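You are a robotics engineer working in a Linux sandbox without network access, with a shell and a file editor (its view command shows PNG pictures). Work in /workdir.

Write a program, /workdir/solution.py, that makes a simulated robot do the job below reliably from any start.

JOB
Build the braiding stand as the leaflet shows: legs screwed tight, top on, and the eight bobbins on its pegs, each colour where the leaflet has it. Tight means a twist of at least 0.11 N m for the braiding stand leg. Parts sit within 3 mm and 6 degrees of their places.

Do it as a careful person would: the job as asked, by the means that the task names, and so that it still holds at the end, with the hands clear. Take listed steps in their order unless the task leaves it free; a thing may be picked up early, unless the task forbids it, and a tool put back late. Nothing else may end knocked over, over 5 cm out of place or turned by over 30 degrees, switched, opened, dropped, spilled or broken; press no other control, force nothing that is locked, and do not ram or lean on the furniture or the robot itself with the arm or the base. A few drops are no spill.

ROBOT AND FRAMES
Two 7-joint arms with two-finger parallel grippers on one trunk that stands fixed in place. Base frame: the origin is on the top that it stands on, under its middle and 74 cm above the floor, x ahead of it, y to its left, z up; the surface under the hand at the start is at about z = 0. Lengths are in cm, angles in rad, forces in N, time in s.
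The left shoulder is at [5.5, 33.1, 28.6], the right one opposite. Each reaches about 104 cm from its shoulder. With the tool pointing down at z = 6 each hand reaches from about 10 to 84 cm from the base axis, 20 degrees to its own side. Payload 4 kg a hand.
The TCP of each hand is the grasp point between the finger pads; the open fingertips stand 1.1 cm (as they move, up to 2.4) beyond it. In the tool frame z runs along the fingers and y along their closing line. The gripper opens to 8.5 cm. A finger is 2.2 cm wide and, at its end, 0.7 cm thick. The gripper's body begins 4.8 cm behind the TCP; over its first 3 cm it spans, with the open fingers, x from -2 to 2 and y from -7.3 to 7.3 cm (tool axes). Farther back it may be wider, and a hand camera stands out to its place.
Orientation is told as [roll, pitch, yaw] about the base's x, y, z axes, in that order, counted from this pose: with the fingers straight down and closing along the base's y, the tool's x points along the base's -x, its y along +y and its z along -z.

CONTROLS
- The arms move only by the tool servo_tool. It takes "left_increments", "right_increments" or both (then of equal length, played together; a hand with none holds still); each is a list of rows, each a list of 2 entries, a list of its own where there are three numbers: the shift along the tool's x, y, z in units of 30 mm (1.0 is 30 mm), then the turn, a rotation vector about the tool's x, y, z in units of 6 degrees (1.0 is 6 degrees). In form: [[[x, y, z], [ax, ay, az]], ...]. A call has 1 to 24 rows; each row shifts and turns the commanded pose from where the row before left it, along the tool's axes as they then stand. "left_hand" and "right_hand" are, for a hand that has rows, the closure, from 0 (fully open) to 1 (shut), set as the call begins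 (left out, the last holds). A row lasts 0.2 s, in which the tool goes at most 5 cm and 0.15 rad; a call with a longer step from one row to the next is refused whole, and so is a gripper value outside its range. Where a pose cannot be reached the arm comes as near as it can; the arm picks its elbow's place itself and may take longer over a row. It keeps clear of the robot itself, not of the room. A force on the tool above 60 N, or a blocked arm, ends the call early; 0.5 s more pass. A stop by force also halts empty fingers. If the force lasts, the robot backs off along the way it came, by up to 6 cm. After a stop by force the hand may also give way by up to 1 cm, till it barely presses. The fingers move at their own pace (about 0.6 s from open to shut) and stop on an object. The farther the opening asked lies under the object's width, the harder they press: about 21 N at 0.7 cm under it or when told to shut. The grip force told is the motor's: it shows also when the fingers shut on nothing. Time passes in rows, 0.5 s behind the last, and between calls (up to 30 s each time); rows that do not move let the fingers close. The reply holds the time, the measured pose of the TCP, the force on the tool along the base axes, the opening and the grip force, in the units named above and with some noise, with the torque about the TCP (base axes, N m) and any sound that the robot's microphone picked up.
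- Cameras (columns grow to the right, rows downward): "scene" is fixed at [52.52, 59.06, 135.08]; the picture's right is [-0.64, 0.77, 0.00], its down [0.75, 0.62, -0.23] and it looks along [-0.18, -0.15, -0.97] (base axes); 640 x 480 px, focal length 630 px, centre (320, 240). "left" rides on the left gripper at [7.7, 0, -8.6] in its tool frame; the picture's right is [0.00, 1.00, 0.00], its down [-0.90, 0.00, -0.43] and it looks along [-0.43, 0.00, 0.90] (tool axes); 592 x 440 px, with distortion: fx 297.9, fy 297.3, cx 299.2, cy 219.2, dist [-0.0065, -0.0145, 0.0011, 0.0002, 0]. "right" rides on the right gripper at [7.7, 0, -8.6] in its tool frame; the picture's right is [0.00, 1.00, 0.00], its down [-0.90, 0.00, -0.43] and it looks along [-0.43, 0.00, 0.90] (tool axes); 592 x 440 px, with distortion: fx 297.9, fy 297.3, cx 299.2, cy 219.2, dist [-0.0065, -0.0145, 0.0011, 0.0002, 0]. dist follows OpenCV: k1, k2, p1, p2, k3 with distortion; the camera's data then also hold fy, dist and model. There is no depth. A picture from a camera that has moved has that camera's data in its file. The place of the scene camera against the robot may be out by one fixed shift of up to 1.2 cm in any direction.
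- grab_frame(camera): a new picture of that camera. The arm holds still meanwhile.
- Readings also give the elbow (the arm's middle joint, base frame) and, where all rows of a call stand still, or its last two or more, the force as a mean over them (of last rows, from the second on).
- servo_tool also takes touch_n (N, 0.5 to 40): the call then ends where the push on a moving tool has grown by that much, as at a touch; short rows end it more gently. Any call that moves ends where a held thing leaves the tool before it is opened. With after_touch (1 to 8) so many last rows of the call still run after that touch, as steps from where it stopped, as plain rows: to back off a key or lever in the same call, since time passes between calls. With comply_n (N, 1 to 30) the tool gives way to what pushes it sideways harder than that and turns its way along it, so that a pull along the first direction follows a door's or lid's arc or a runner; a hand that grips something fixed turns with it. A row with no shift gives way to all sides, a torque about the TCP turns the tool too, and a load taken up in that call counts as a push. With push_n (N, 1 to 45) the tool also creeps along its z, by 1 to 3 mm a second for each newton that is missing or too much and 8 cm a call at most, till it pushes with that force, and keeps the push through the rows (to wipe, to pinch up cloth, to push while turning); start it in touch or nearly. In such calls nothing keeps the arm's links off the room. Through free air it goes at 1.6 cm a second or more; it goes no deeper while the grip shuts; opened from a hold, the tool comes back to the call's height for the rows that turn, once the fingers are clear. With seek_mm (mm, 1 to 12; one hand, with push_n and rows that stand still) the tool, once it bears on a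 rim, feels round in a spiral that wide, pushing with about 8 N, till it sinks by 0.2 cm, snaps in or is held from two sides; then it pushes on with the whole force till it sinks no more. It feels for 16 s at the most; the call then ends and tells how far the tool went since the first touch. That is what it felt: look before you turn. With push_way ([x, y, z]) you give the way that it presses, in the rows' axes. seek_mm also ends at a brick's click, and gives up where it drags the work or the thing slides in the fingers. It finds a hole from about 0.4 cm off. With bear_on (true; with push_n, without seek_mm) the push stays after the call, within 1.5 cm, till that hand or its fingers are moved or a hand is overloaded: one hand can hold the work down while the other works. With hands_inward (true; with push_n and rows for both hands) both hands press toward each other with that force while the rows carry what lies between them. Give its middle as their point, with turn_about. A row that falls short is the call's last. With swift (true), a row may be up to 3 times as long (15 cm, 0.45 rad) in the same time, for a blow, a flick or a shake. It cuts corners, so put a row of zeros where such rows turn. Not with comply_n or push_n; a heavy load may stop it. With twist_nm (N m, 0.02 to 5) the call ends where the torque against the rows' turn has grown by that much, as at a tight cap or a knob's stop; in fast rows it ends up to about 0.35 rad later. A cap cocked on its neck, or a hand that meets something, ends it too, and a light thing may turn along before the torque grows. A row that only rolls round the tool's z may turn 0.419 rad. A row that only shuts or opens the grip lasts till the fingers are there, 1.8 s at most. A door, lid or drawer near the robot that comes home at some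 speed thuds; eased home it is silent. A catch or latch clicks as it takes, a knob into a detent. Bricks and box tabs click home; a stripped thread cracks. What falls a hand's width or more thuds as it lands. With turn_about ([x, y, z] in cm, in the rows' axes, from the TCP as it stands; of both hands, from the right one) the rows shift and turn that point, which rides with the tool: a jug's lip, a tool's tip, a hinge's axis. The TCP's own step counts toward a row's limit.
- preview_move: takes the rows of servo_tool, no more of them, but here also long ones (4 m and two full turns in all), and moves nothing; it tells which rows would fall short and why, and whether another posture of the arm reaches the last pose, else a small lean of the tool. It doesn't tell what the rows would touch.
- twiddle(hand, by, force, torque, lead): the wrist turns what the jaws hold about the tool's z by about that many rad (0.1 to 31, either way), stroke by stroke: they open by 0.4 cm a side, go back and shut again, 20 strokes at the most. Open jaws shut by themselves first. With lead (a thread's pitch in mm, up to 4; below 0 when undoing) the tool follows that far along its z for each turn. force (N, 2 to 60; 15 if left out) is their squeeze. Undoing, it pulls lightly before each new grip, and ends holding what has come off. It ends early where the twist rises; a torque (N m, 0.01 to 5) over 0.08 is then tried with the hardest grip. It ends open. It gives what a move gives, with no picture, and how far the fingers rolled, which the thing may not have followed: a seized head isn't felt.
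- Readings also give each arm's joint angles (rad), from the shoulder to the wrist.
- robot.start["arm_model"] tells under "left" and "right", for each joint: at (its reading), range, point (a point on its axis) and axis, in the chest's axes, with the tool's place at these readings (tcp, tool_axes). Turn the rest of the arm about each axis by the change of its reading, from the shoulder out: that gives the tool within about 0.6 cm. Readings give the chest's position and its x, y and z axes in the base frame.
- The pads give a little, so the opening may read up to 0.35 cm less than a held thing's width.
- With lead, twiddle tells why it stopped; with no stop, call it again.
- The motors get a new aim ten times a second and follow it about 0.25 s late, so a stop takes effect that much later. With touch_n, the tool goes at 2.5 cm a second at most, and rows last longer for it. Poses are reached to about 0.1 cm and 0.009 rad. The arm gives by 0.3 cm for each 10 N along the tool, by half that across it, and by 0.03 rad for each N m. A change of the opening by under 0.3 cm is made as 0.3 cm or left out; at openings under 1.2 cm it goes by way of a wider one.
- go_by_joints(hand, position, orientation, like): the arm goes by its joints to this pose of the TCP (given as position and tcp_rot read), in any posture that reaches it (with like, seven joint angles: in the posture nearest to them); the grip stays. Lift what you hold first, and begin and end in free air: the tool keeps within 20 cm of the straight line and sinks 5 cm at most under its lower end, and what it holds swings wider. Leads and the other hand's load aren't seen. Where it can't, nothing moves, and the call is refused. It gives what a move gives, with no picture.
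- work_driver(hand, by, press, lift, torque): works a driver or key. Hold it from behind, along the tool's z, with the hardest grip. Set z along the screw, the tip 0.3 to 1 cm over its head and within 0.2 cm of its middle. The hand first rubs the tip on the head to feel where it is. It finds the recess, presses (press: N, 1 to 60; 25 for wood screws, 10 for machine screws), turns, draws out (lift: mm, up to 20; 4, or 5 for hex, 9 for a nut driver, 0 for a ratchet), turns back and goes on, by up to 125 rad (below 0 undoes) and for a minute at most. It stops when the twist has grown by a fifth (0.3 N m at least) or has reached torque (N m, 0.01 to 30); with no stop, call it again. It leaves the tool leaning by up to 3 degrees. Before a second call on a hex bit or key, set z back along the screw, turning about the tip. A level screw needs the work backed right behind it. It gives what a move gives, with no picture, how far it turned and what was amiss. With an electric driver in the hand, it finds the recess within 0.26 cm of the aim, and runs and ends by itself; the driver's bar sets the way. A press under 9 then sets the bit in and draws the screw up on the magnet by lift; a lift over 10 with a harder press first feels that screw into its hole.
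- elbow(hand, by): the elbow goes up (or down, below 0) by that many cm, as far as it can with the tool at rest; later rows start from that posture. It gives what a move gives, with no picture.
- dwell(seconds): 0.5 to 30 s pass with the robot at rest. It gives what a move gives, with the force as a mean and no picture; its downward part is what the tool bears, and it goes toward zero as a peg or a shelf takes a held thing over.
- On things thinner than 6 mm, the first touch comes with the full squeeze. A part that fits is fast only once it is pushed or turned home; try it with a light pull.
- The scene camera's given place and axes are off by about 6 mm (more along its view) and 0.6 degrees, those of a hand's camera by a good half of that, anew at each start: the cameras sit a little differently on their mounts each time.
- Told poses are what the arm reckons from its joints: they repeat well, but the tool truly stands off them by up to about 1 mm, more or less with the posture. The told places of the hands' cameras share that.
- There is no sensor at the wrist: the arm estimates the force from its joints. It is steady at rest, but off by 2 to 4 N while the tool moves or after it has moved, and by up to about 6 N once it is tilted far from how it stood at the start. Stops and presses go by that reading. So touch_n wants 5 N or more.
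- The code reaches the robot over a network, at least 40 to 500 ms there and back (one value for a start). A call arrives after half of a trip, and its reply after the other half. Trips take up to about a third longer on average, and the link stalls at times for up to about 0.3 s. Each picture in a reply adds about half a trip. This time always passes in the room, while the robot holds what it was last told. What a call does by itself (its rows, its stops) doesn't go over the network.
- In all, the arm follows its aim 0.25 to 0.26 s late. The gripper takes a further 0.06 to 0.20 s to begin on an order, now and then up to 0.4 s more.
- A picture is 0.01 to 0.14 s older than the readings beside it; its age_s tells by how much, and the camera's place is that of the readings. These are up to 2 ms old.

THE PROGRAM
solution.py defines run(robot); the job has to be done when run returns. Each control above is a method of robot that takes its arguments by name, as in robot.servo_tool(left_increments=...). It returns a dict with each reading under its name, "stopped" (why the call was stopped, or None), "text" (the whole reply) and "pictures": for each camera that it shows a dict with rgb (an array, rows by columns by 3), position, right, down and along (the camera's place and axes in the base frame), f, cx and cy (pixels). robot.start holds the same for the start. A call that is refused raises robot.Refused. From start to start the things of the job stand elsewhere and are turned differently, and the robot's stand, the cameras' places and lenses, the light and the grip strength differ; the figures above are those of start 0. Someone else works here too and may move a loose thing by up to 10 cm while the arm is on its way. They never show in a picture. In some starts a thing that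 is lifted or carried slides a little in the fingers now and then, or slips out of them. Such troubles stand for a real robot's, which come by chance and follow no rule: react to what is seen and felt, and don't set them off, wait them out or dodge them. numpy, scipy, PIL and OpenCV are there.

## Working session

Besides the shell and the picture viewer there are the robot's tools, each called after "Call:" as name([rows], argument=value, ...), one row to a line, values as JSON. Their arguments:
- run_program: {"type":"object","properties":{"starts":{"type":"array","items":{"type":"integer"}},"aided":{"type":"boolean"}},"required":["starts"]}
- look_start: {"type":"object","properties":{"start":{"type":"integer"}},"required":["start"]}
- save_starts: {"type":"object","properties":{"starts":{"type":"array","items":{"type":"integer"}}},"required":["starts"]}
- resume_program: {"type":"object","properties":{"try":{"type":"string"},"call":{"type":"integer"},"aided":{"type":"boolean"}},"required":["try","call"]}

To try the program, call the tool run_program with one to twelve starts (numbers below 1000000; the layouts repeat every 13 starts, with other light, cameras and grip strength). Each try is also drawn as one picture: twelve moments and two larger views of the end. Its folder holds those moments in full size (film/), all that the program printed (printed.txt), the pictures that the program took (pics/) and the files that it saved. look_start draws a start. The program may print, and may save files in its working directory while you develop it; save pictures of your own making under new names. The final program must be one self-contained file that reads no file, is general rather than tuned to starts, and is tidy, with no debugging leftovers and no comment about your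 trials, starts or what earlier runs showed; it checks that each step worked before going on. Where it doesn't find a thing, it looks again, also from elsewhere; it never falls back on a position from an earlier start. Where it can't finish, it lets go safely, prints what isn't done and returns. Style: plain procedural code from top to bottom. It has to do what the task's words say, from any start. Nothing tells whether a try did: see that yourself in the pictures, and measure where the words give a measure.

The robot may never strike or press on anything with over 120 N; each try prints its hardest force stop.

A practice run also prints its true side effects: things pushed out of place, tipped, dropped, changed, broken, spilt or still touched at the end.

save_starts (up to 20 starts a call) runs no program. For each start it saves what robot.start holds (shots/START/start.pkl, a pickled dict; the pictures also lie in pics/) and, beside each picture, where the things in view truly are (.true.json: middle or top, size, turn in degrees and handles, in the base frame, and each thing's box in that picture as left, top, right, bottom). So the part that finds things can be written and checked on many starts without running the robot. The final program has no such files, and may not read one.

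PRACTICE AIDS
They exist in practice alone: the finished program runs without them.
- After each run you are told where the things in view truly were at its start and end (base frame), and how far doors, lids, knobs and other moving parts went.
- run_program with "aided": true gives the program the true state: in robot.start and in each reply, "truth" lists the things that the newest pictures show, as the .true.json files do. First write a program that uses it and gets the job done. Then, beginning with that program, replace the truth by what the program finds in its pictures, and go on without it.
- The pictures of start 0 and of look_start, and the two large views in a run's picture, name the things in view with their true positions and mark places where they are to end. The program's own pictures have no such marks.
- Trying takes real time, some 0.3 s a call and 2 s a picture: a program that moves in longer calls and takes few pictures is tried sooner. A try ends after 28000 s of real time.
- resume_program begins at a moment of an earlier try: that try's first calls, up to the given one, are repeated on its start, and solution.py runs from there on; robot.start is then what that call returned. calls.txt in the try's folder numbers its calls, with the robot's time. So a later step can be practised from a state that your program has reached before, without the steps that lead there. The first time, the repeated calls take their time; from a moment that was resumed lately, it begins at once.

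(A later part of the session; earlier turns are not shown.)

Call:
run_program(starts=[700,701,702,703,704,705,706,707,708,709,710,711], aided=false)

```text
start 700: the program ran to its end; ended at 841 s after 357 calls; force stops 0; side effects: none; picture: runs/024_start700/film.png
truly, at the start (base frame, cm): braiding stand foot middle [27.9, 28.1, 2.3], turned 89.0 degrees; braiding stand top middle [32.0, -0.5, 0.8], turned 98.0 degrees; braiding bobbin middle [25.6, 56.7, 2.1], turned 79.0 degrees; braiding bobbin middle [37.3, 47.7, 2.1], turned 119.0 degrees; braiding bobbin middle [32.0, 55.4, 2.1], turned 159.0 degrees; braiding bobbin middle [17.8, 51.4, 2.1], turned -161.0 degrees; braiding bobbin middle [38.5, 54.2, 2.1], turned -121.0 degrees; braiding bobbin middle [19.1, 57.9, 2.1], turned -81.0 degrees; braiding bobbin middle [24.3, 50.2, 2.1], turned -41.0 degrees; braiding bobbin middle [30.8, 48.9, 2.1], turned -1.0 degrees; braiding stand leg middle [16.4, 1.7, 11.1], turned 98.0 degrees; braiding stand leg middle [10.1, 0.7, 11.1], turned 98.0 degrees; braiding stand leg middle [15.5, 8.0, 11.1], turned 98.0 degrees; braiding stand leg middle [9.2, 7.1, 11.1], turned 98.0 degrees; bobbin tray middle [28.2, 52.8, 0.7], turned 79.0 degrees; stand leg rack middle [12.8, 4.4, 2.2], turned 98.0 degrees
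truly, at the end (base frame, cm): braiding stand foot middle [30.3, 26.5, 2.3], turned 81.0 degrees; braiding stand top middle [30.3, 26.5, 21.0], turned 171.0 degrees; braiding bobbin middle [35.1, 34.3, 3.9], turned 107.0 degrees; braiding bobbin middle [22.5, 31.4, 3.9], turned 179.0 degrees; braiding bobbin middle [32.3, 17.5, 3.9], turned -169.0 degrees; braiding bobbin middle [25.4, 18.7, 3.9], turned -169.0 degrees; braiding bobbin middle [38.1, 21.6, 3.9], turned -109.0 degrees; braiding bobbin middle [39.3, 28.6, 3.9], turned -36.0 degrees; braiding stand leg middle [27.3, 30.7, 11.4], turned 171.0 degrees; braiding stand leg middle [33.3, 22.3, 11.4], turned 159.0 degrees; braiding stand leg middle [34.5, 29.5, 11.4], turned 175.0 degrees; braiding stand leg middle [26.1, 23.5, 11.4], turned 127.0 degrees; bobbin tray middle [28.2, 52.8, 0.7], turned 79.0 degrees; swift arm middle [38.5, -40.5, 1.0], turned 87.0 degrees; swift knob middle [23.0, -35.5, 1.0], turned 90.0 degrees
The braiding stand is built.

start 701: the program ran to its end; ended at 932 s after 356 calls; force stops 0; side effects: none; picture: runs/024_start701/film.png
truly, at the start (base frame, cm): braiding stand foot middle [24.5, 38.0, 2.3], turned 90.0 degrees; braiding stand top middle [31.4, 12.6, 0.8], turned 108.0 degrees; braiding bobbin middle [14.6, 62.3, 2.1], turned 90.0 degrees; braiding bobbin middle [27.8, 55.7, 2.1], turned 130.0 degrees; braiding bobbin middle [21.2, 62.3, 2.1], turned 170.0 degrees; braiding bobbin middle [8.0, 55.8, 2.1], turned -150.0 degrees; braiding bobbin middle [27.8, 62.3, 2.1], turned -110.0 degrees; braiding bobbin middle [8.0, 62.4, 2.1], turned -70.0 degrees; braiding bobbin middle [14.6, 55.7, 2.1], turned -30.0 degrees; braiding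 bobbin middle [21.2, 55.7, 2.1], turned 10.0 degrees; braiding stand leg middle [12.6, 10.8, 11.1], turned 74.0 degrees; braiding stand leg middle [6.4, 12.5, 11.1], turned 74.0 degrees; braiding stand leg middle [14.3, 16.9, 11.1], turned 74.0 degrees; braiding stand leg middle [8.2, 18.7, 11.1], turned 74.0 degrees; bobbin tray middle [17.9, 59.0, 0.7], turned 90.0 degrees; stand leg rack middle [10.4, 14.7, 2.2], turned 74.0 degrees
truly, at the end (base frame, cm): braiding stand foot middle [26.2, 38.5, 2.3], turned 90.0 degrees; braiding stand top middle [26.3, 38.5, 21.0], turned -180.0 degrees; braiding bobbin middle [29.7, 47.0, 3.9], turned 42.0 degrees; braiding bobbin middle [22.7, 46.9, 3.9], turned 150.0 degrees; braiding bobbin middle [17.7, 41.9, 3.9], turned 121.0 degrees; braiding bobbin middle [22.8, 29.9, 3.9], turned -139.0 degrees; braiding bobbin middle [29.8, 30.0, 3.9], turned -150.0 degrees; braiding bobbin middle [34.8, 35.0, 3.9], turned -87.0 degrees; braiding bobbin middle [34.8, 42.1, 3.9], turned -34.0 degrees; braiding stand leg middle [22.5, 42.1, 11.4], turned -149.0 degrees; braiding stand leg middle [22.6, 34.8, 11.4], turned -180.0 degrees; braiding stand leg middle [29.9, 42.2, 11.4], turned -172.0 degrees; braiding stand leg middle [29.9, 34.8, 11.4], turned -172.0 degrees; bobbin tray middle [17.9, 59.0, 0.7], turned 90.0 degrees; swift arm middle [38.5, -30.5, 1.0], turned 87.0 degrees; swift knob middle [23.0, -25.5, 1.0], turned 90.0 degrees
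The braiding stand is built.

start 702: the program ran to its end; ended at 857 s after 378 calls; force stops 0; side effects: none; picture: runs/024_start702/film.png
truly, at the start (base frame, cm): braiding stand foot middle [24.5, 38.0, 2.3], turned 90.0 degrees; braiding stand top middle [30.7, 10.9, 0.8], turned 98.0 degrees; braiding bobbin middle [16.7, 64.6, 2.1], turned 102.0 degrees; braiding bobbin middle [31.0, 61.1, 2.1], turned 142.0 degrees; braiding bobbin middle [23.1, 66.1, 2.1], turned -178.0 degrees; braiding bobbin middle [11.6, 56.8, 2.1], turned -138.0 degrees; braiding bobbin middle [29.5, 67.5, 2.1], turned -98.0 degrees; braiding bobbin middle [10.2, 63.2, 2.1], turned -58.0 degrees; braiding bobbin middle [18.1, 58.2, 2.1], turned -18.0 degrees; braiding bobbin middle [24.5, 59.6, 2.1], turned 22.0 degrees; braiding stand leg middle [13.9, 15.0, 11.1], turned 111.0 degrees; braiding stand leg middle [7.9, 12.7, 11.1], turned 111.0 degrees; braiding stand leg middle [11.5, 21.0, 11.1], turned 111.0 degrees; braiding stand leg middle [5.6, 18.7, 11.1], turned 111.0 degrees; bobbin tray middle [20.6, 62.1, 0.7], turned 102.0 degrees; stand leg rack middle [9.7, 16.9, 2.2], turned 111.0 degrees
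truly, at the end (base frame, cm): braiding stand foot middle [27.0, 39.1, 2.3], turned 87.0 degrees; braiding stand top middle [27.1, 39.1, 21.0], turned 176.0 degrees; braiding bobbin middle [31.1, 47.4, 3.9], turned 46.0 degrees; braiding bobbin middle [24.0, 47.8, 3.9], turned 147.0 degrees; braiding bobbin middle [18.3, 36.1, 3.9], turned -174.0 degrees; braiding bobbin middle [18.8, 43.1, 3.9], turned -137.0 degrees; braiding bobbin middle [30.1, 30.4, 3.9], turned -129.0 degrees; braiding bobbin middle [35.7, 42.1, 3.9], turned -70.0 degrees; braiding bobbin middle [35.3, 35.0, 3.9], turned -22.0 degrees; braiding stand leg middle [23.6, 43.0, 11.4], turned -151.0 degrees; braiding stand leg middle [30.9, 42.5, 11.4], turned -115.0 degrees; braiding stand leg middle [23.2, 35.6, 11.4], turned -137.0 degrees; braiding stand leg middle [30.5, 35.2, 11.4], turned -105.0 degrees; bobbin tray middle [20.6, 62.1, 0.7], turned 102.0 degrees; swift arm middle [38.5, -30.5, 1.0], turned 87.0 degrees; swift knob middle [23.0, -25.5, 1.0], turned 90.0 degrees
Trouble in mount_top: the arm stopped on its way: stopped in row 6 (left hand): the held thing left the tool; the commanded pose is now the measured one
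The braiding stand is built.

start 703: the program ran to its end; ended at 858 s after 358 calls; force stops 0; side effects: none; picture: runs/024_start703/film.png
truly, at the start (base frame, cm): braiding stand foot middle [24.5, 38.0, 2.3], turned 90.0 degrees; braiding stand top middle [32.3, 10.6, 0.8], turned 106.0 degrees; braiding bobbin middle [26.3, 64.7, 2.1], turned 83.0 degrees; braiding bobbin middle [38.6, 56.7, 2.1], turned 123.0 degrees; braiding bobbin middle [32.8, 64.0, 2.1], turned 163.0 degrees; braiding bobbin middle [18.9, 59.0, 2.1], turned -157.0 degrees; braiding bobbin middle [39.4, 63.2, 2.1], turned -117.0 degrees; braiding bobbin middle [19.7, 65.5, 2.1], turned -77.0 degrees; braiding bobbin middle [25.5, 58.2, 2.1], turned -37.0 degrees; braiding bobbin middle [32.0, 57.4, 2.1], turned 3.0 degrees; braiding stand leg middle [15.7, 12.0, 11.1], turned 102.0 degrees; braiding stand leg middle [9.4, 10.7, 11.1], turned 102.0 degrees; braiding stand leg middle [14.3, 18.3, 11.1], turned 102.0 degrees; braiding stand leg middle [8.1, 16.9, 11.1], turned 102.0 degrees; bobbin tray middle [29.2, 61.1, 0.7], turned 83.0 degrees; stand leg rack middle [11.9, 14.5, 2.2], turned 102.0 degrees
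truly, at the end (base frame, cm): braiding stand foot middle [27.3, 39.0, 2.3], turned 86.0 degrees; braiding stand top middle [27.3, 39.0, 21.0], turned 177.0 degrees; braiding bobbin middle [24.3, 47.7, 3.9], turned 39.0 degrees; braiding bobbin middle [31.3, 47.3, 3.9], turned 75.0 degrees; braiding bobbin middle [19.0, 43.1, 3.9], turned 155.0 degrees; braiding bobbin middle [30.3, 30.3, 3.9], turned -124.0 degrees; braiding bobbin middle [36.0, 42.0, 3.9], turned -73.0 degrees; braiding bobbin middle [35.5, 35.0, 3.9], turned -25.0 degrees; braiding stand leg middle [23.8, 42.9, 11.4], turned -143.0 degrees; braiding stand leg middle [31.2, 42.5, 11.4], turned -123.0 degrees; braiding stand leg middle [23.4, 35.6, 11.4], turned -158.0 degrees; braiding stand leg middle [30.7, 35.1, 11.4], turned -130.0 degrees; bobbin tray middle [29.1, 61.1, 0.7], turned 83.0 degrees; swift arm middle [38.5, -30.5, 1.0], turned 87.0 degrees; swift knob middle [23.0, -25.5, 1.0], turned 90.0 degrees
The braiding stand is built.

start 704: the program ran to its end; ended at 1027 s after 391 calls; force stops 0; side effects: none; picture: runs/024_start704/film.png
truly, at the start (base frame, cm): braiding stand foot middle [28.1, 34.4, 2.3], turned 91.0 degrees; braiding stand top middle [32.5, 9.5, 0.8], turned 116.0 degrees; braiding bobbin middle [21.1, 59.6, 2.1], turned 89.0 degrees; braiding bobbin middle [34.2, 52.8, 2.1], turned 129.0 degrees; braiding bobbin middle [27.7, 59.5, 2.1], turned 169.0 degrees; braiding bobbin middle [14.4, 53.0, 2.1], turned -151.0 degrees; braiding bobbin middle [34.3, 59.4, 2.1], turned -111.0 degrees; braiding bobbin middle [14.5, 59.6, 2.1], turned -71.0 degrees; braiding bobbin middle [21.0, 53.0, 2.1], turned -31.0 degrees; braiding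 bobbin middle [27.6, 52.9, 2.1], turned 9.0 degrees; braiding stand leg middle [15.8, 9.1, 11.1], turned 104.0 degrees; bobbin tray middle [24.3, 56.2, 0.7], turned 89.0 degrees; stand leg rack middle [11.9, 11.4, 2.2], turned 104.0 degrees
truly, at the end (base frame, cm): braiding stand foot middle [29.2, 35.2, 2.3], turned 89.0 degrees; braiding stand top middle [29.2, 35.2, 21.0], turned 179.0 degrees; braiding bobbin middle [32.8, 43.7, 3.9], turned 6.0 degrees; braiding bobbin middle [25.8, 43.8, 3.9], turned 137.0 degrees; braiding bobbin middle [20.8, 38.9, 3.9], turned -171.0 degrees; braiding bobbin middle [20.6, 31.9, 3.9], turned 130.0 degrees; braiding bobbin middle [32.6, 26.7, 3.9], turned -155.0 degrees; braiding bobbin middle [25.5, 26.8, 3.9], turned -143.0 degrees; braiding bobbin middle [37.6, 31.5, 3.9], turned -67.0 degrees; braiding bobbin middle [37.7, 38.6, 3.9], turned -22.0 degrees; braiding stand leg middle [25.6, 39.0, 11.4], turned -156.0 degrees; braiding stand leg middle [32.8, 31.5, 11.4], turned 154.0 degrees; braiding stand leg middle [32.9, 38.8, 11.4], turned -167.0 degrees; braiding stand leg middle [25.4, 31.6, 11.4], turned -142.0 degrees; bobbin tray middle [24.2, 56.2, 0.7], turned 89.0 degrees; swift arm middle [38.5, -35.5, 1.0], turned 87.0 degrees
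Trouble in mount_bobbin: the arm stopped on its way: stopped in row 13 (left hand): the held thing left the tool; the commanded pose is now the measured one
Trouble in mount_bobbin: the bobbin is not where it was
The braiding stand is built.

start 705: the program ran to its end; ended at 932 s after 353 calls; force stops 0; side effects: none; picture: runs/024_start705/film.png
truly, at the start (base frame, cm): braiding stand foot middle [26.5, 38.5, 2.3], turned 91.0 degrees; braiding stand top middle [30.4, 9.3, 0.8], turned 128.0 degrees; braiding bobbin middle [23.2, 64.4, 2.1], turned 92.0 degrees; braiding bobbin middle [36.7, 58.3, 2.1], turned 132.0 degrees; braiding bobbin middle [29.8, 64.7, 2.1], turned 172.0 degrees; braiding bobbin middle [16.9, 57.6, 2.1], turned -148.0 degrees; braiding bobbin middle [36.4, 64.9, 2.1], turned -108.0 degrees; braiding bobbin middle [16.6, 64.2, 2.1], turned -68.0 degrees; braiding bobbin middle [23.5, 57.9, 2.1], turned -28.0 degrees; braiding bobbin middle [30.1, 58.1, 2.1], turned 12.0 degrees; braiding stand leg middle [11.4, 14.1, 11.1], turned 95.0 degrees; braiding stand leg middle [5.0, 13.6, 11.1], turned 95.0 degrees; braiding stand leg middle [10.9, 20.5, 11.1], turned 95.0 degrees; braiding stand leg middle [4.5, 20.0, 11.1], turned 95.0 degrees; bobbin tray middle [26.7, 61.3, 0.7], turned 92.0 degrees; swift knob middle [23.0, -25.5, 1.0], turned 90.0 degrees
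truly, at the end (base frame, cm): braiding stand foot middle [27.7, 39.0, 2.3], turned 89.0 degrees; braiding stand top middle [27.7, 39.0, 21.0], turned 179.0 degrees; braiding bobbin middle [24.4, 47.6, 3.9], turned 41.0 degrees; braiding bobbin middle [31.4, 47.5, 3.9], turned 137.0 degrees; braiding bobbin middle [19.2, 35.7, 3.9], turned -167.0 degrees; braiding bobbin middle [19.3, 42.7, 3.9], turned -132.0 degrees; braiding bobbin middle [24.1, 30.6, 3.9], turned -121.0 degrees; braiding bobbin middle [31.1, 30.5, 3.9], turned -128.0 degrees; braiding bobbin middle [36.3, 42.4, 3.9], turned -72.0 degrees; braiding bobbin middle [36.2, 35.4, 3.9], turned -12.0 degrees; braiding stand leg middle [24.1, 42.8, 11.4], turned -143.0 degrees; braiding stand leg middle [31.5, 42.7, 11.4], turned -156.0 degrees; braiding stand leg middle [24.0, 35.4, 11.4], turned -169.0 degrees; braiding stand leg middle [31.4, 35.3, 11.4], turned -155.0 degrees; bobbin tray middle [26.7, 61.3, 0.7], turned 92.0 degrees; swift arm middle [38.5, -30.5, 1.0], turned 87.0 degrees
The braiding stand is built.

start 706: the program ran to its end; ended at 929 s after 351 calls; force stops 0; side effects: none; picture: runs/024_start706/film.png
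truly, at the start (base frame, cm): braiding stand foot middle [24.6, 39.4, 2.3], turned 90.0 degrees; braiding stand top middle [30.8, 10.3, 0.8], turned 111.0 degrees; braiding bobbin middle [20.2, 65.5, 2.1], turned 93.0 degrees; braiding bobbin middle [33.7, 59.6, 2.1], turned 133.0 degrees; braiding bobbin middle [26.8, 65.9, 2.1], turned 173.0 degrees; braiding bobbin middle [13.9, 58.6, 2.1], turned -147.0 degrees; braiding bobbin middle [33.4, 66.2, 2.1], turned -107.0 degrees; braiding bobbin middle [13.6, 65.2, 2.1], turned -67.0 degrees; braiding bobbin middle [20.5, 59.0, 2.1], turned -27.0 degrees; braiding bobbin middle [27.1, 59.3, 2.1], turned 13.0 degrees; braiding stand leg middle [16.2, 10.9, 11.1], turned 92.0 degrees; braiding stand leg middle [9.8, 10.7, 11.1], turned 92.0 degrees; braiding stand leg middle [16.0, 17.3, 11.1], turned 92.0 degrees; braiding stand leg middle [9.6, 17.1, 11.1], turned 92.0 degrees; bobbin tray middle [23.7, 62.4, 0.7], turned 93.0 degrees; stand leg rack middle [12.9, 14.0, 2.2], turned 92.0 degrees
truly, at the end (base frame, cm): braiding stand foot middle [26.0, 40.0, 2.3], turned 89.0 degrees; braiding stand top middle [26.0, 39.9, 21.0], turned 179.0 degrees; braiding bobbin middle [22.5, 48.5, 3.9], turned 41.0 degrees; braiding bobbin middle [29.6, 48.4, 3.9], turned 137.0 degrees; braiding bobbin middle [17.4, 36.6, 3.9], turned -171.0 degrees; braiding bobbin middle [17.5, 43.6, 3.9], turned -143.0 degrees; braiding bobbin middle [22.3, 31.5, 3.9], turned -115.0 degrees; braiding bobbin middle [29.3, 31.4, 3.9], turned -127.0 degrees; braiding bobbin middle [34.5, 43.3, 3.9], turned -67.0 degrees; braiding bobbin middle [34.4, 36.3, 3.9], turned -20.0 degrees; braiding stand leg middle [22.3, 43.7, 11.4],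 turned -141.0 degrees; braiding stand leg middle [22.2, 36.3, 11.4], turned -144.0 degrees; braiding stand leg middle [29.7, 43.6, 11.4], turned -154.0 degrees; braiding stand leg middle [29.6, 36.2, 11.4], turned -145.0 degrees; bobbin tray middle [23.7, 62.4, 0.7], turned 93.0 degrees; swift arm middle [38.5, -30.5, 1.0], turned 87.0 degrees
The braiding stand is built.

start 707: the program ran to its end; ended at 841 s after 355 calls; force stops 0; side effects: none; picture: runs/024_start707/film.png
truly, at the start (base frame, cm): braiding stand foot middle [24.1, 33.2, 2.3], turned 89.0 degrees; braiding stand top middle [34.4, 7.4, 0.8], turned 109.0 degrees; braiding bobbin middle [13.8, 60.6, 2.1], turned 81.0 degrees; braiding bobbin middle [25.7, 51.9, 2.1], turned 121.0 degrees; braiding bobbin middle [20.3, 59.5, 2.1], turned 161.0 degrees; braiding bobbin middle [6.2, 55.1, 2.1], turned -159.0 degrees; braiding bobbin middle [26.8, 58.5, 2.1], turned -119.0 degrees; braiding bobbin middle [7.3, 61.7, 2.1], turned -79.0 degrees; braiding bobbin middle [12.7, 54.1, 2.1], turned -39.0 degrees; braiding bobbin middle [19.2, 53.0, 2.1], turned 1.0 degrees; braiding stand leg middle [16.2, 7.7, 11.1], turned 84.0 degrees; braiding stand leg middle [9.9, 8.4, 11.1], turned 84.0 degrees; braiding stand leg middle [16.9, 14.1, 11.1], turned 84.0 degrees; braiding stand leg middle [10.5, 14.7, 11.1], turned 84.0 degrees; bobbin tray middle [16.5, 56.8, 0.7], turned 81.0 degrees; stand leg rack middle [13.4, 11.2, 2.2], turned 84.0 degrees
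truly, at the end (base frame, cm): braiding stand foot middle [27.1, 31.6, 2.3], turned 88.0 degrees; braiding stand top middle [27.1, 31.6, 21.0], turned 178.0 degrees; braiding bobbin middle [30.9, 40.0, 3.9], turned 20.0 degrees; braiding bobbin middle [23.9, 40.3, 3.9], turned 113.0 degrees; braiding bobbin middle [18.7, 35.5, 3.9], turned -176.0 degrees; braiding bobbin middle [30.2, 23.0, 3.9], turned 177.0 degrees; braiding bobbin middle [23.2, 23.3, 3.9], turned -175.0 degrees; braiding bobbin middle [35.4, 27.8, 3.9], turned -95.0 degrees; braiding bobbin middle [35.7, 34.8, 3.9], turned -48.0 degrees; braiding stand leg middle [30.9, 35.1, 11.4], turned -172.0 degrees; braiding stand leg middle [23.2, 28.1, 11.4], turned -179.0 degrees; braiding stand leg middle [23.6, 35.5, 11.4], turned -174.0 degrees; braiding stand leg middle [30.6, 27.8, 11.4], turned -169.0 degrees; bobbin tray middle [16.5, 56.8, 0.7], turned 81.0 degrees; swift arm middle [38.5, -35.5, 1.0], turned 87.0 degrees; swift knob middle [23.0, -30.5, 1.0], turned 90.0 degrees
The braiding stand is built.

start 708: the program ran to its end; ended at 913 s after 365 calls; force stops 0; side effects: none; picture: runs/024_start708/film.png
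truly, at the start (base frame, cm): braiding stand foot middle [27.2, 38.4, 2.3], turned 93.0 degrees; braiding stand top middle [31.8, 13.6, 0.8], turned 109.0 degrees; braiding bobbin middle [16.6, 64.7, 2.1], turned 96.0 degrees; braiding bobbin middle [30.4, 59.4, 2.1], turned 136.0 degrees; braiding bobbin middle [23.2, 65.3, 2.1], turned 176.0 degrees; braiding bobbin middle [10.7, 57.4, 2.1], turned -144.0 degrees; braiding bobbin middle [29.8, 66.0, 2.1], turned -104.0 degrees; braiding bobbin middle [10.1, 64.0, 2.1], turned -64.0 degrees; braiding bobbin middle [17.3, 58.1, 2.1], turned -24.0 degrees; braiding bobbin middle [23.9, 58.8, 2.1], turned 16.0 degrees; braiding stand leg middle [14.4, 12.0, 11.1], turned 75.0 degrees; braiding stand leg middle [8.2, 13.6, 11.1], turned 75.0 degrees; braiding stand leg middle [16.0, 18.1, 11.1], turned 75.0 degrees; braiding stand leg middle [9.9, 19.8, 11.1], turned 75.0 degrees; bobbin tray middle [20.3, 61.7, 0.7], turned 96.0 degrees; stand leg rack middle [12.1, 15.9, 2.2], turned 75.0 degrees
truly, at the end (base frame, cm): braiding stand foot middle [30.0, 36.9, 2.3], turned 91.0 degrees; braiding stand top middle [30.0, 37.0, 21.0], turned -179.0 degrees; braiding bobbin middle [33.3, 45.5, 3.9], turned 43.0 degrees; braiding bobbin middle [26.3, 45.4, 3.9], turned 136.0 degrees; braiding bobbin middle [21.4, 40.3, 3.9], turned -164.0 degrees; braiding bobbin middle [21.5, 33.3, 3.9], turned 127.0 degrees; braiding bobbin middle [33.7, 28.5, 3.9], turned -152.0 degrees; braiding bobbin middle [26.6, 28.4, 3.9], turned -136.0 degrees; braiding bobbin middle [38.4, 40.6, 3.9], turned -76.0 degrees; braiding bobbin middle [38.5, 33.6, 3.9], turned -32.0 degrees; braiding stand leg middle [26.2, 40.6, 11.4],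 turned -161.0 degrees; braiding stand leg middle [26.4, 33.2, 11.4], turned -166.0 degrees; braiding stand leg middle [33.6, 40.7, 11.4], turned 175.0 degrees; braiding stand leg middle [33.7, 33.3, 11.4], turned 180.0 degrees; bobbin tray middle [20.3, 61.7, 0.7], turned 96.0 degrees; swift arm middle [38.5, -30.5, 1.0], turned 87.0 degrees
The braiding stand is built.

start 709: the program ran to its end; ended at 846 s after 356 calls; force stops 0; side effects: none; picture: runs/024_start709/film.png
truly, at the start (base frame, cm): braiding stand foot middle [24.5, 38.0, 2.3], turned 90.0 degrees; braiding stand top middle [31.1, 10.7, 0.8], turned 112.0 degrees; braiding bobbin middle [19.2, 64.9, 2.1], turned 103.0 degrees; braiding bobbin middle [33.5, 61.3, 2.1], turned 143.0 degrees; braiding bobbin middle [25.7, 66.3, 2.1], turned -177.0 degrees; braiding bobbin middle [14.2, 57.0, 2.1], turned -137.0 degrees; braiding bobbin middle [32.1, 67.7, 2.1], turned -97.0 degrees; braiding bobbin middle [12.8, 63.4, 2.1], turned -57.0 degrees; braiding bobbin middle [20.7, 58.4, 2.1], turned -17.0 degrees; braiding bobbin middle [27.1, 59.9, 2.1], turned 23.0 degrees; braiding stand leg middle [15.1, 11.9, 11.1], turned 108.0 degrees; braiding stand leg middle [9.0, 9.9, 11.1], turned 108.0 degrees; braiding stand leg middle [13.1, 18.0, 11.1], turned 108.0 degrees; braiding stand leg middle [7.0, 16.0, 11.1], turned 108.0 degrees; bobbin tray middle [23.2, 62.4, 0.7], turned 103.0 degrees; stand leg rack middle [11.0, 14.0, 2.2], turned 108.0 degrees
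truly, at the end (base frame, cm): braiding stand foot middle [27.2, 39.2, 2.3], turned 89.0 degrees; braiding stand top middle [27.2, 39.2, 21.0], turned 180.0 degrees; braiding bobbin middle [23.8, 47.8, 3.9], turned 43.0 degrees; braiding bobbin middle [30.8, 47.7, 3.9], turned 134.0 degrees; braiding bobbin middle [18.7, 35.8, 3.9], turned -168.0 degrees; braiding bobbin middle [18.7, 42.9, 3.9], turned -129.0 degrees; braiding bobbin middle [23.6, 30.8, 3.9], turned -118.0 degrees; braiding bobbin middle [30.7, 30.7, 3.9], turned -126.0 degrees; braiding bobbin middle [35.7, 42.7, 3.9], turned -69.0 degrees; braiding bobbin middle [35.7, 35.6, 3.9], turned -14.0 degrees; braiding stand leg middle [23.6, 43.0, 11.4], turned -146.0 degrees; braiding stand leg middle [30.9, 42.9, 11.4], turned -120.0 degrees; braiding stand leg middle [30.9, 35.5, 11.4], turned -147.0 degrees; braiding stand leg middle [23.5, 35.6, 11.4], turned -123.0 degrees; bobbin tray middle [23.2, 62.4, 0.7], turned 103.0 degrees; swift arm middle [38.5, -30.5, 1.0], turned 87.0 degrees
The braiding stand is built.

start 710: the program ran to its end; ended at 1022 s after 369 calls; force stops 0; side effects: none; picture: runs/024_start710/film.png
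truly, at the start (base frame, cm): braiding stand foot middle [24.5, 38.0, 2.3], turned 90.0 degrees; braiding stand top middle [32.4, 11.3, 0.8], turned 104.0 degrees; braiding bobbin middle [16.8, 64.6, 2.1], turned 82.0 degrees; braiding bobbin middle [28.9, 56.3, 2.1], turned 122.0 degrees; braiding bobbin middle [23.3, 63.7, 2.1], turned 162.0 degrees; braiding bobbin middle [9.3, 59.0, 2.1], turned -158.0 degrees; braiding bobbin middle [29.8, 62.8, 2.1], turned -118.0 degrees; braiding bobbin middle [10.2, 65.6, 2.1], turned -78.0 degrees; braiding bobbin middle [15.8, 58.1, 2.1], turned -38.0 degrees; braiding bobbin middle [22.4, 57.2, 2.1], turned 2.0 degrees; braiding stand leg middle [13.7, 13.8, 11.1], turned 89.0 degrees; braiding stand leg middle [7.3, 14.0, 11.1], turned 88.0 degrees; braiding stand leg middle [13.8, 20.2, 11.1], turned 88.0 degrees; braiding stand leg middle [7.4, 20.4, 11.1], turned 88.0 degrees; bobbin tray middle [19.6, 60.9, 0.7], turned 82.0 degrees; swift knob middle [23.0, -25.5, 1.0], turned 90.0 degrees
truly, at the end (base frame, cm): braiding stand foot middle [27.6, 39.3, 2.3], turned 89.0 degrees; braiding stand top middle [27.7, 39.3, 21.0], turned 179.0 degrees; braiding bobbin middle [24.3, 47.9, 3.9], turned 42.0 degrees; braiding bobbin middle [31.4, 47.7, 3.9], turned 77.0 degrees; braiding bobbin middle [19.2, 43.0, 3.9], turned 114.0 degrees; braiding bobbin middle [19.0, 36.0, 3.9], turned -46.0 degrees; braiding bobbin middle [23.9, 30.9, 3.9], turned -146.0 degrees; braiding bobbin middle [30.9, 30.8, 3.9], turned -148.0 degrees; braiding bobbin middle [36.2, 42.6, 3.9], turned -91.0 degrees; braiding bobbin middle [36.1, 35.6, 3.9], turned -42.0 degrees; braiding stand leg middle [24.0, 43.1, 11.4], turned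 -147.0 degrees; braiding stand leg middle [23.9, 35.7, 11.4], turned -141.0 degrees; braiding stand leg middle [31.4, 42.9, 11.4], turned -158.0 degrees; braiding stand leg middle [31.2, 35.5, 11.4], turned -151.0 degrees; bobbin tray middle [19.6, 60.9, 0.7], turned 82.0 degrees; swift arm middle [38.5, -30.5, 1.0], turned 87.0 degrees
The braiding stand is built.

start 711: the program ran to its end; ended at 846 s after 356 calls; force stops 0; side effects: none; picture: runs/024_start711/film.png
truly, at the start (base frame, cm): braiding stand foot middle [24.5, 38.0, 2.3], turned 90.0 degrees; braiding stand top middle [33.9, 14.2, 0.8], turned 113.0 degrees; braiding bobbin middle [18.8, 63.8, 2.1], turned 85.0 degrees; braiding bobbin middle [31.4, 56.1, 2.1], turned 125.0 degrees; braiding bobbin middle [25.4, 63.2, 2.1], turned 165.0 degrees; braiding bobbin middle [11.6, 57.8, 2.1], turned -155.0 degrees; braiding bobbin middle [32.0, 62.6, 2.1], turned -115.0 degrees; braiding bobbin middle [12.2, 64.4, 2.1], turned -75.0 degrees; braiding bobbin middle [18.2, 57.2, 2.1], turned -35.0 degrees; braiding bobbin middle [24.8, 56.7, 2.1], turned 5.0 degrees; braiding stand leg middle [17.8, 11.0, 11.1], turned 82.0 degrees; braiding stand leg middle [11.5, 11.9, 11.1], turned 82.0 degrees; braiding stand leg middle [18.7, 17.4, 11.1], turned 82.0 degrees; braiding stand leg middle [12.3, 18.2, 11.1], turned 82.0 degrees; bobbin tray middle [21.8, 60.2, 0.7], turned 85.0 degrees; stand leg rack middle [15.1, 14.6, 2.2], turned 82.0 degrees
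truly, at the end (base frame, cm): braiding stand foot middle [27.3, 39.0, 2.3], turned 89.0 degrees; braiding stand top middle [27.3, 39.0, 21.0], turned 179.0 degrees; braiding bobbin middle [24.0, 47.6, 3.9], turned 36.0 degrees; braiding bobbin middle [31.0, 47.5, 3.9], turned 133.0 degrees; braiding bobbin middle [18.8, 35.7, 3.9], turned -168.0 degrees; braiding bobbin middle [18.9, 42.7, 3.9], turned 168.0 degrees; braiding bobbin middle [30.7, 30.4, 3.9], turned -135.0 degrees; braiding bobbin middle [23.6, 30.6, 3.9], turned -134.0 degrees; braiding bobbin middle [35.9, 42.4, 3.9], turned -83.0 degrees; braiding bobbin middle [35.8, 35.3, 3.9], turned -35.0 degrees; braiding stand leg middle [31.1, 42.6, 11.4], turned -168.0 degrees; braiding stand leg middle [23.6, 35.4, 11.4], turned -159.0 degrees; braiding stand leg middle [23.7, 42.8, 11.4], turned -161.0 degrees; braiding stand leg middle [30.9, 35.3, 11.4], turned -169.0 degrees; bobbin tray middle [21.8, 60.2, 0.7], turned 85.0 degrees; swift arm middle [38.5, -30.5, 1.0], turned 87.0 degrees
The braiding stand is built.
```

```bash
cd /workdir; ls runs/024_start700 runs/024_start700/film; python -c "
from PIL import Image
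im=Image.open('runs/024_start700/film.png'); print(im.size)"; head -c 1500 runs/024_start700/calls.txt; ls runs/024_start700/pics | tail -5
```

```text
runs/024_start700:
calls.txt
film
film.png
pics
printed.txt
solution.py

runs/024_start700/film:
00_0s.png
01_19s.png
02_50s.png
03_69s.png
04_88s.png
05_186s.png
06_296s.png
07_395s.png
08_517s.png
09_604s.png
10_745s.png
11_841s.png
(1280, 1000)
1 0.8 s servo_tool
2 3.8 s servo_tool
3 7.1 s servo_tool
4 9.5 s servo_tool
5 10.3 s servo_tool
6 10.4 s grab_frame
7 13.0 s servo_tool
8 13.1 s grab_frame
9 15.0 s servo_tool
10 15.1 s grab_frame
11 18.8 s servo_tool
12 21.1 s servo_tool
13 21.2 s grab_frame
14 30.3 s servo_tool
15 32.1 s servo_tool
16 32.2 s grab_frame
17 35.1 s servo_tool
18 35.2 s grab_frame
19 38.2 s servo_tool
20 38.3 s grab_frame
21 41.6 s servo_tool
22 43.4 s elbow
23 43.5 s grab_frame
24 45.1 s servo_tool
25 47.9 s servo_tool
26 48.0 s grab_frame
27 50.3 s servo_tool
28 51.3 s servo_tool
29 52.3 s servo_tool
30 53.5 s servo_tool
31 55.5 s servo_tool
32 56.6 s servo_tool
33 57.9 s servo_tool
34 57.9 s grab_frame
35 60.1 s servo_tool
36 63.0 s go_by_joints
37 64.0 s servo_tool
38 65.2 s servo_tool
39 65.3 s grab_frame
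40 69.1 s servo_tool
41 70.8 s servo_tool
42 72.6 s servo_tool
43 76.2 s servo_tool
44 77.2 s servo_tool
45 77.3 s grab_frame
46 79.1 s servo_tool
47 80.1 s servo_tool
48 81.1 s servo_tool
49 81.2 s grab_frame
50 82.4 s servo_tool
51 83.4 s servo_tool
52 84.4 s servo_tool
53 86.0 s servo_tool
54 88.2 s servo_tool
55 89.4 s servo_tool
56 90.8 s servo_tool
57 152.9 s twiddle
58 153.7 s servo_tool
59 157.1 s servo_tool
60 159.3 s servo_tool
61 175.7 s twiddle
62 176.4 s servo_tool
63 179.6 s servo_tool
64 180.8 s servo_tool
65 180.9 s grab_frame
66 182.2 s servo_tool
67 185.5 s go_by_joints
68 186.5 s servo_tool
69 187.7 s servo_tool
70 187.8 s grab_frame
71 191.6 s servo_tool
72 193.3 s ser379_left.png
384_left.json
384_left.png
391_left.json
391_left.png
```

View /workdir/runs/024_start704/film.png

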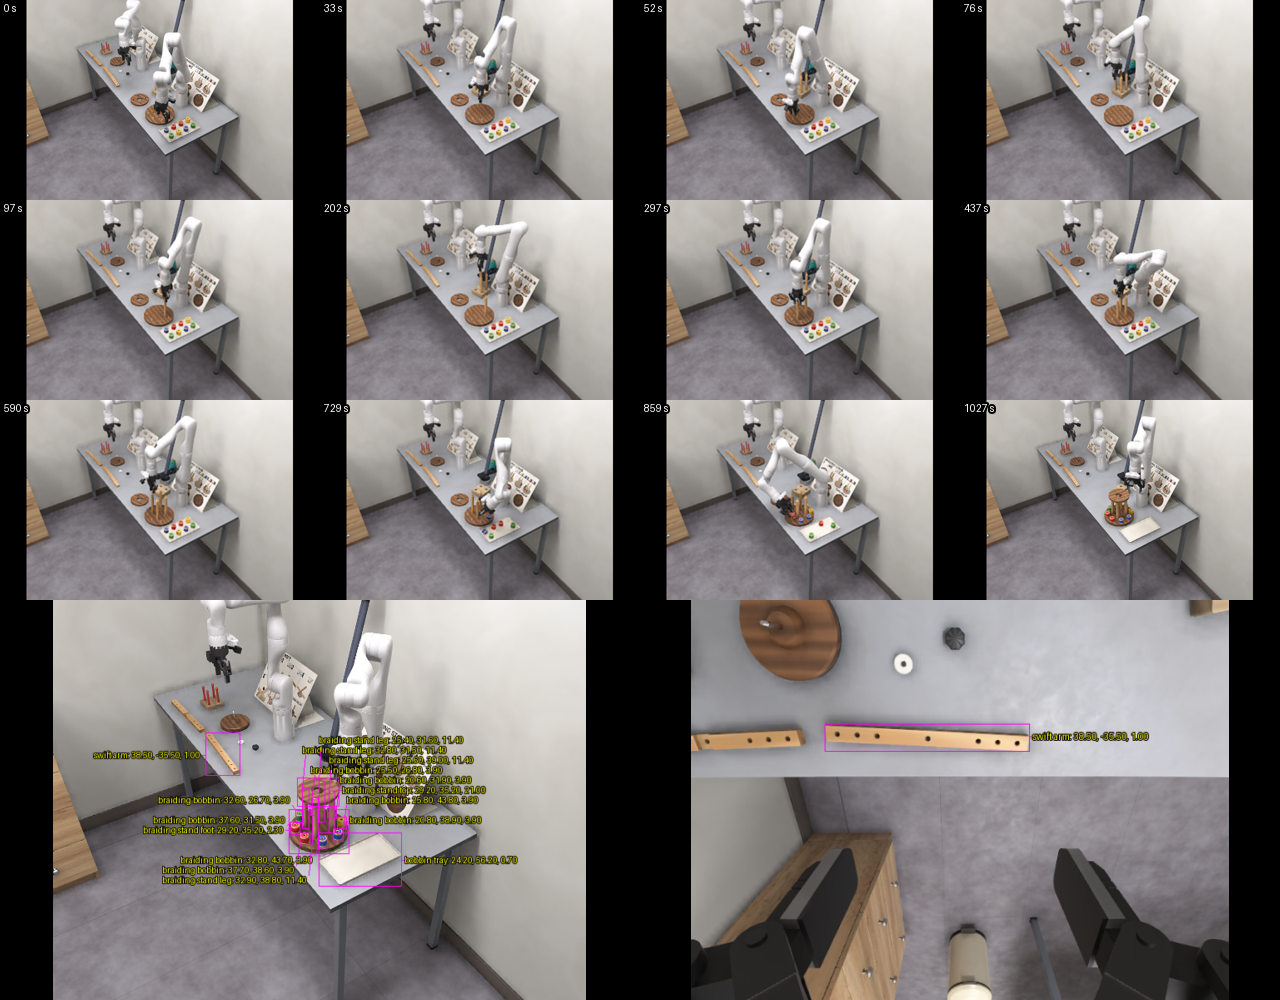

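```bash
cd /workdir; cat > dev/ends.py <<'EOF'
import sys,glob,cv2,numpy as np
run=sys.argv[1]; A=[];B=[]
for d in sorted(glob.glob('/workdir/runs/%s_start*'%run)):
    f=sorted(glob.glob(d+'/film/*.png'))[-1]; im=cv2.imread(f); h,w=im.shape[:2]
    c=cv2.resize(im[int(.3*h):int(.75*h),int(.36*w):int(.74*w)],(320,284),interpolation=cv2.INTER_CUBIC); cv2.putText(c,d[-3:],(4,16),0,0.6,(0,0,255),2); A.append(c)
    p=sorted(glob.glob(d+'/pics/*_left.png'))[-1]; c=cv2.resize(cv2.imread(p),(400,297)); cv2.putText(c,d[-3:],(4,16),0,0.6,(0,0,255),2); B.append(c)
for L,n in ((A,'a'),(B,'b')):
    while len(L)%4: L.append(L[0]*0)
    cv2.imwrite('/workdir/v/ends_%s.png'%n,np.vstack([np.hstack(L[i:i+4]) for i in range(0,len(L),4)]))
EOF
python dev/ends.py 024
```

```text
(no output)
```

View /workdir/v/ends_a.png

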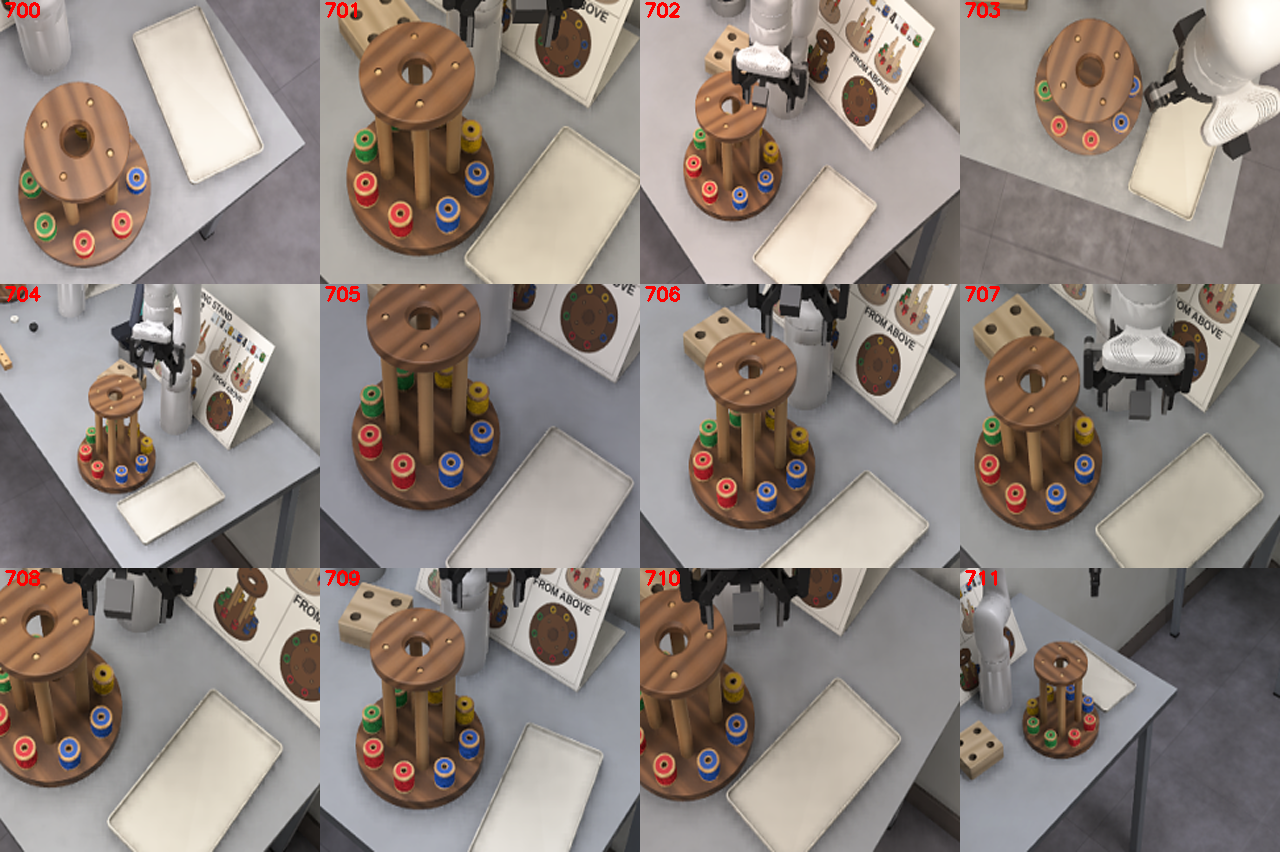

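View /workdir/v/ends_b.png

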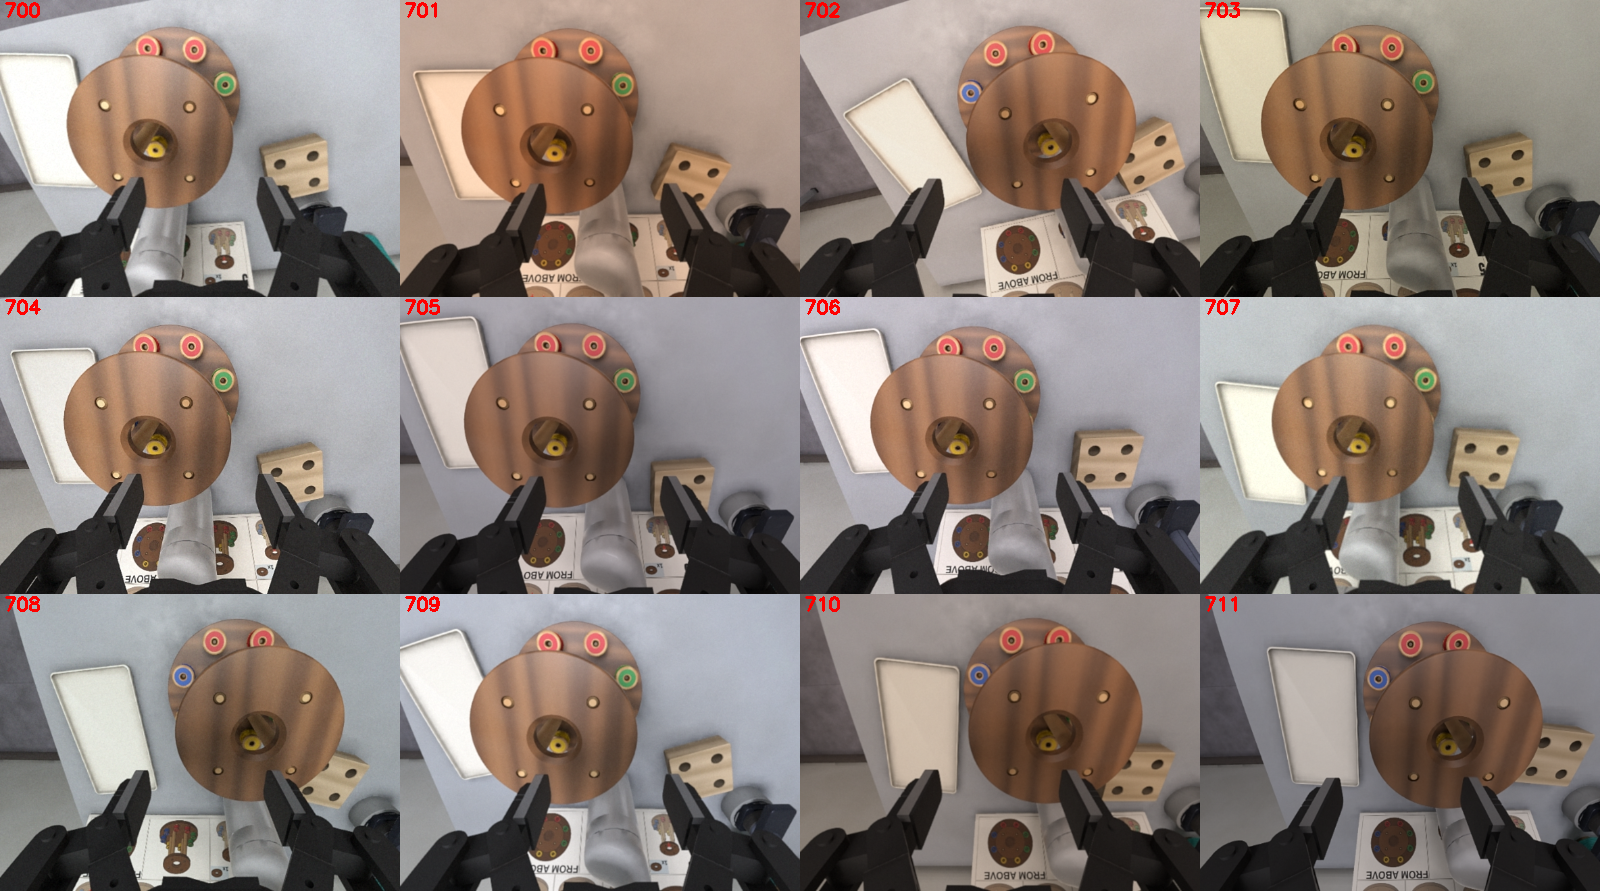

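```bash
cd /workdir; cat runs/024_start704/printed.txt; awk '$1>=215 && $1<=345' runs/024_start704/calls.txt | awk '{printf "%s:%s:%s ",$1,$2,substr($4,1,4)}'; echo; ls runs/024_start704/pics/*_left.png | sed 's/.*\///' | tr '\n' ' '
```

```text
Trouble in mount_bobbin: the arm stopped on its way: stopped in row 13 (left hand): the held thing left the tool; the commanded pose is now the measured one
Trouble in mount_bobbin: the bobbin is not where it was
The braiding stand is built.
215:701.0:serv 216:701.3:grab 217:702.9:serv 218:704.1:serv 219:705.4:serv 220:708.1:serv 221:709.8:serv 222:711.4:serv 223:711.8:grab 224:713.5:serv 225:716.1:serv 226:716.4:grab 227:719.5:serv 228:721.4:serv 229:723.0:serv 230:726.6:serv 231:727.9:serv 232:729.3:serv 233:733.7:serv 234:735.4:serv 235:738.9:go_b 236:740.9:serv 237:742.4:serv 238:742.7:grab 239:745.5:serv 240:745.9:grab 241:748.2:serv 242:748.5:grab 243:752.5:serv 244:754.7:serv 245:755.0:grab 246:760.2:serv 247:762.8:serv 248:763.1:grab 249:764.6:serv 250:766.1:serv 251:769.7:serv 252:771.1:serv 253:771.5:grab 254:774.3:serv 255:774.7:grab 256:777.0:serv 257:777.3:grab 258:781.5:serv 259:783.9:serv 260:784.2:grab 261:789.4:serv 262:792.0:serv 263:793.8:elbo 264:794.1:grab 265:797.2:serv 266:799.1:serv 267:800.8:serv 268:804.7:serv 269:806.7:serv 270:810.2:go_b 271:814.4:serv 272:816.4:serv 273:816.8:grab 274:818.3:serv 275:819.6:serv 276:820.8:serv 277:821.1:grab 278:822.7:serv 279:823.9:serv 280:825.2:serv 281:827.6:serv 282:829.7:serv 283:831.4:serv 284:831.7:grab 285:833.9:serv 286:838.0:serv 287:839.7:serv 288:841.4:go_b 289:845.9:serv 290:848.5:serv 291:848.8:grab 292:851.9:serv 293:853.8:serv 294:855.4:serv 295:859.2:serv 296:860.2:serv 297:860.5:grab 298:862.1:serv 299:863.4:serv 300:864.6:serv 301:865.0:grab 302:866.6:serv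 303:867.8:serv 304:869.0:serv 305:871.8:serv 306:873.0:serv 307:874.7:serv 308:875.0:grab 309:876.7:serv 310:880.6:serv 311:882.6:serv 312:882.9:grab 313:886.0:serv 314:887.8:serv 315:889.4:serv 316:893.2:serv 317:895.6:serv 318:896.0:grab 319:897.6:serv 320:898.8:serv 321:900.0:serv 322:900.4:grab 323:902.0:serv 324:903.2:serv 325:904.4:serv 326:906.9:serv 327:909.1:serv 328:910.7:serv 329:911.0:grab 330:913.0:serv 331:916.8:serv 332:918.0:serv 333:918.3:grab 334:919.9:serv 335:922.7:serv 336:924.1:serv 337:925.7:serv 338:929.5:serv 339:932.4:serv 340:932.7:grab 341:934.3:serv 342:934.6:grab 343:936.2:serv 344:937.5:serv 345:940.3:serv 
000_left.png 007_left.png 010_left.png 012_left.png 016_left.png 020_left.png 023_left.png 025_left.png 028_left.png 031_left.png 039_left.png 046_left.png 057_left.png 062_left.png 081_left.png 087_left.png 094_left.png 098_left.png 118_left.png 123_left.png 132_left.png 137_left.png 156_left.png 161_left.png 166_left.png 171_left.png 186_left.png 193_left.png 203_left.png 206_left.png 213_left.png 221_left.png 226_left.png 230_left.png 235_left.png 238_left.png 245_left.png 249_left.png 256_left.png 259_left.png 272_left.png 274_left.png 276_left.png 279_left.png 282_left.png 288_left.png 290_left.png 292_left.png 295_left.png 299_left.png 309_left.png 313_left.png 320_left.png 327_left.png 334_left.png 338_left.png 345_left.png 349_left.png 355_left.png 359_left.png 367_left.png 371_left.png 378_left.png 380_left.png 386_left.png 391_left.png 398_left.png 400_left.png 407_left.png 413_left.png 420_left.png 423_left.png 430_left.png 
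```

```bash
cd /workdir; python - <<'EOF'
import cv2,numpy as np
ims=[]
for n in (259,272,274,276,282,288,290,292,299,309,313,320):
    im=cv2.resize(cv2.imread('runs/024_start704/pics/%03d_left.png'%n),(420,312)); cv2.putText(im,str(n),(4,18),0,0.6,(0,0,255),2); ims.append(im)
cv2.imwrite('v/a.png',np.vstack([np.hstack(ims[i:i+4]) for i in (0,4,8)]))
EOF
```

```text
(no output)
```

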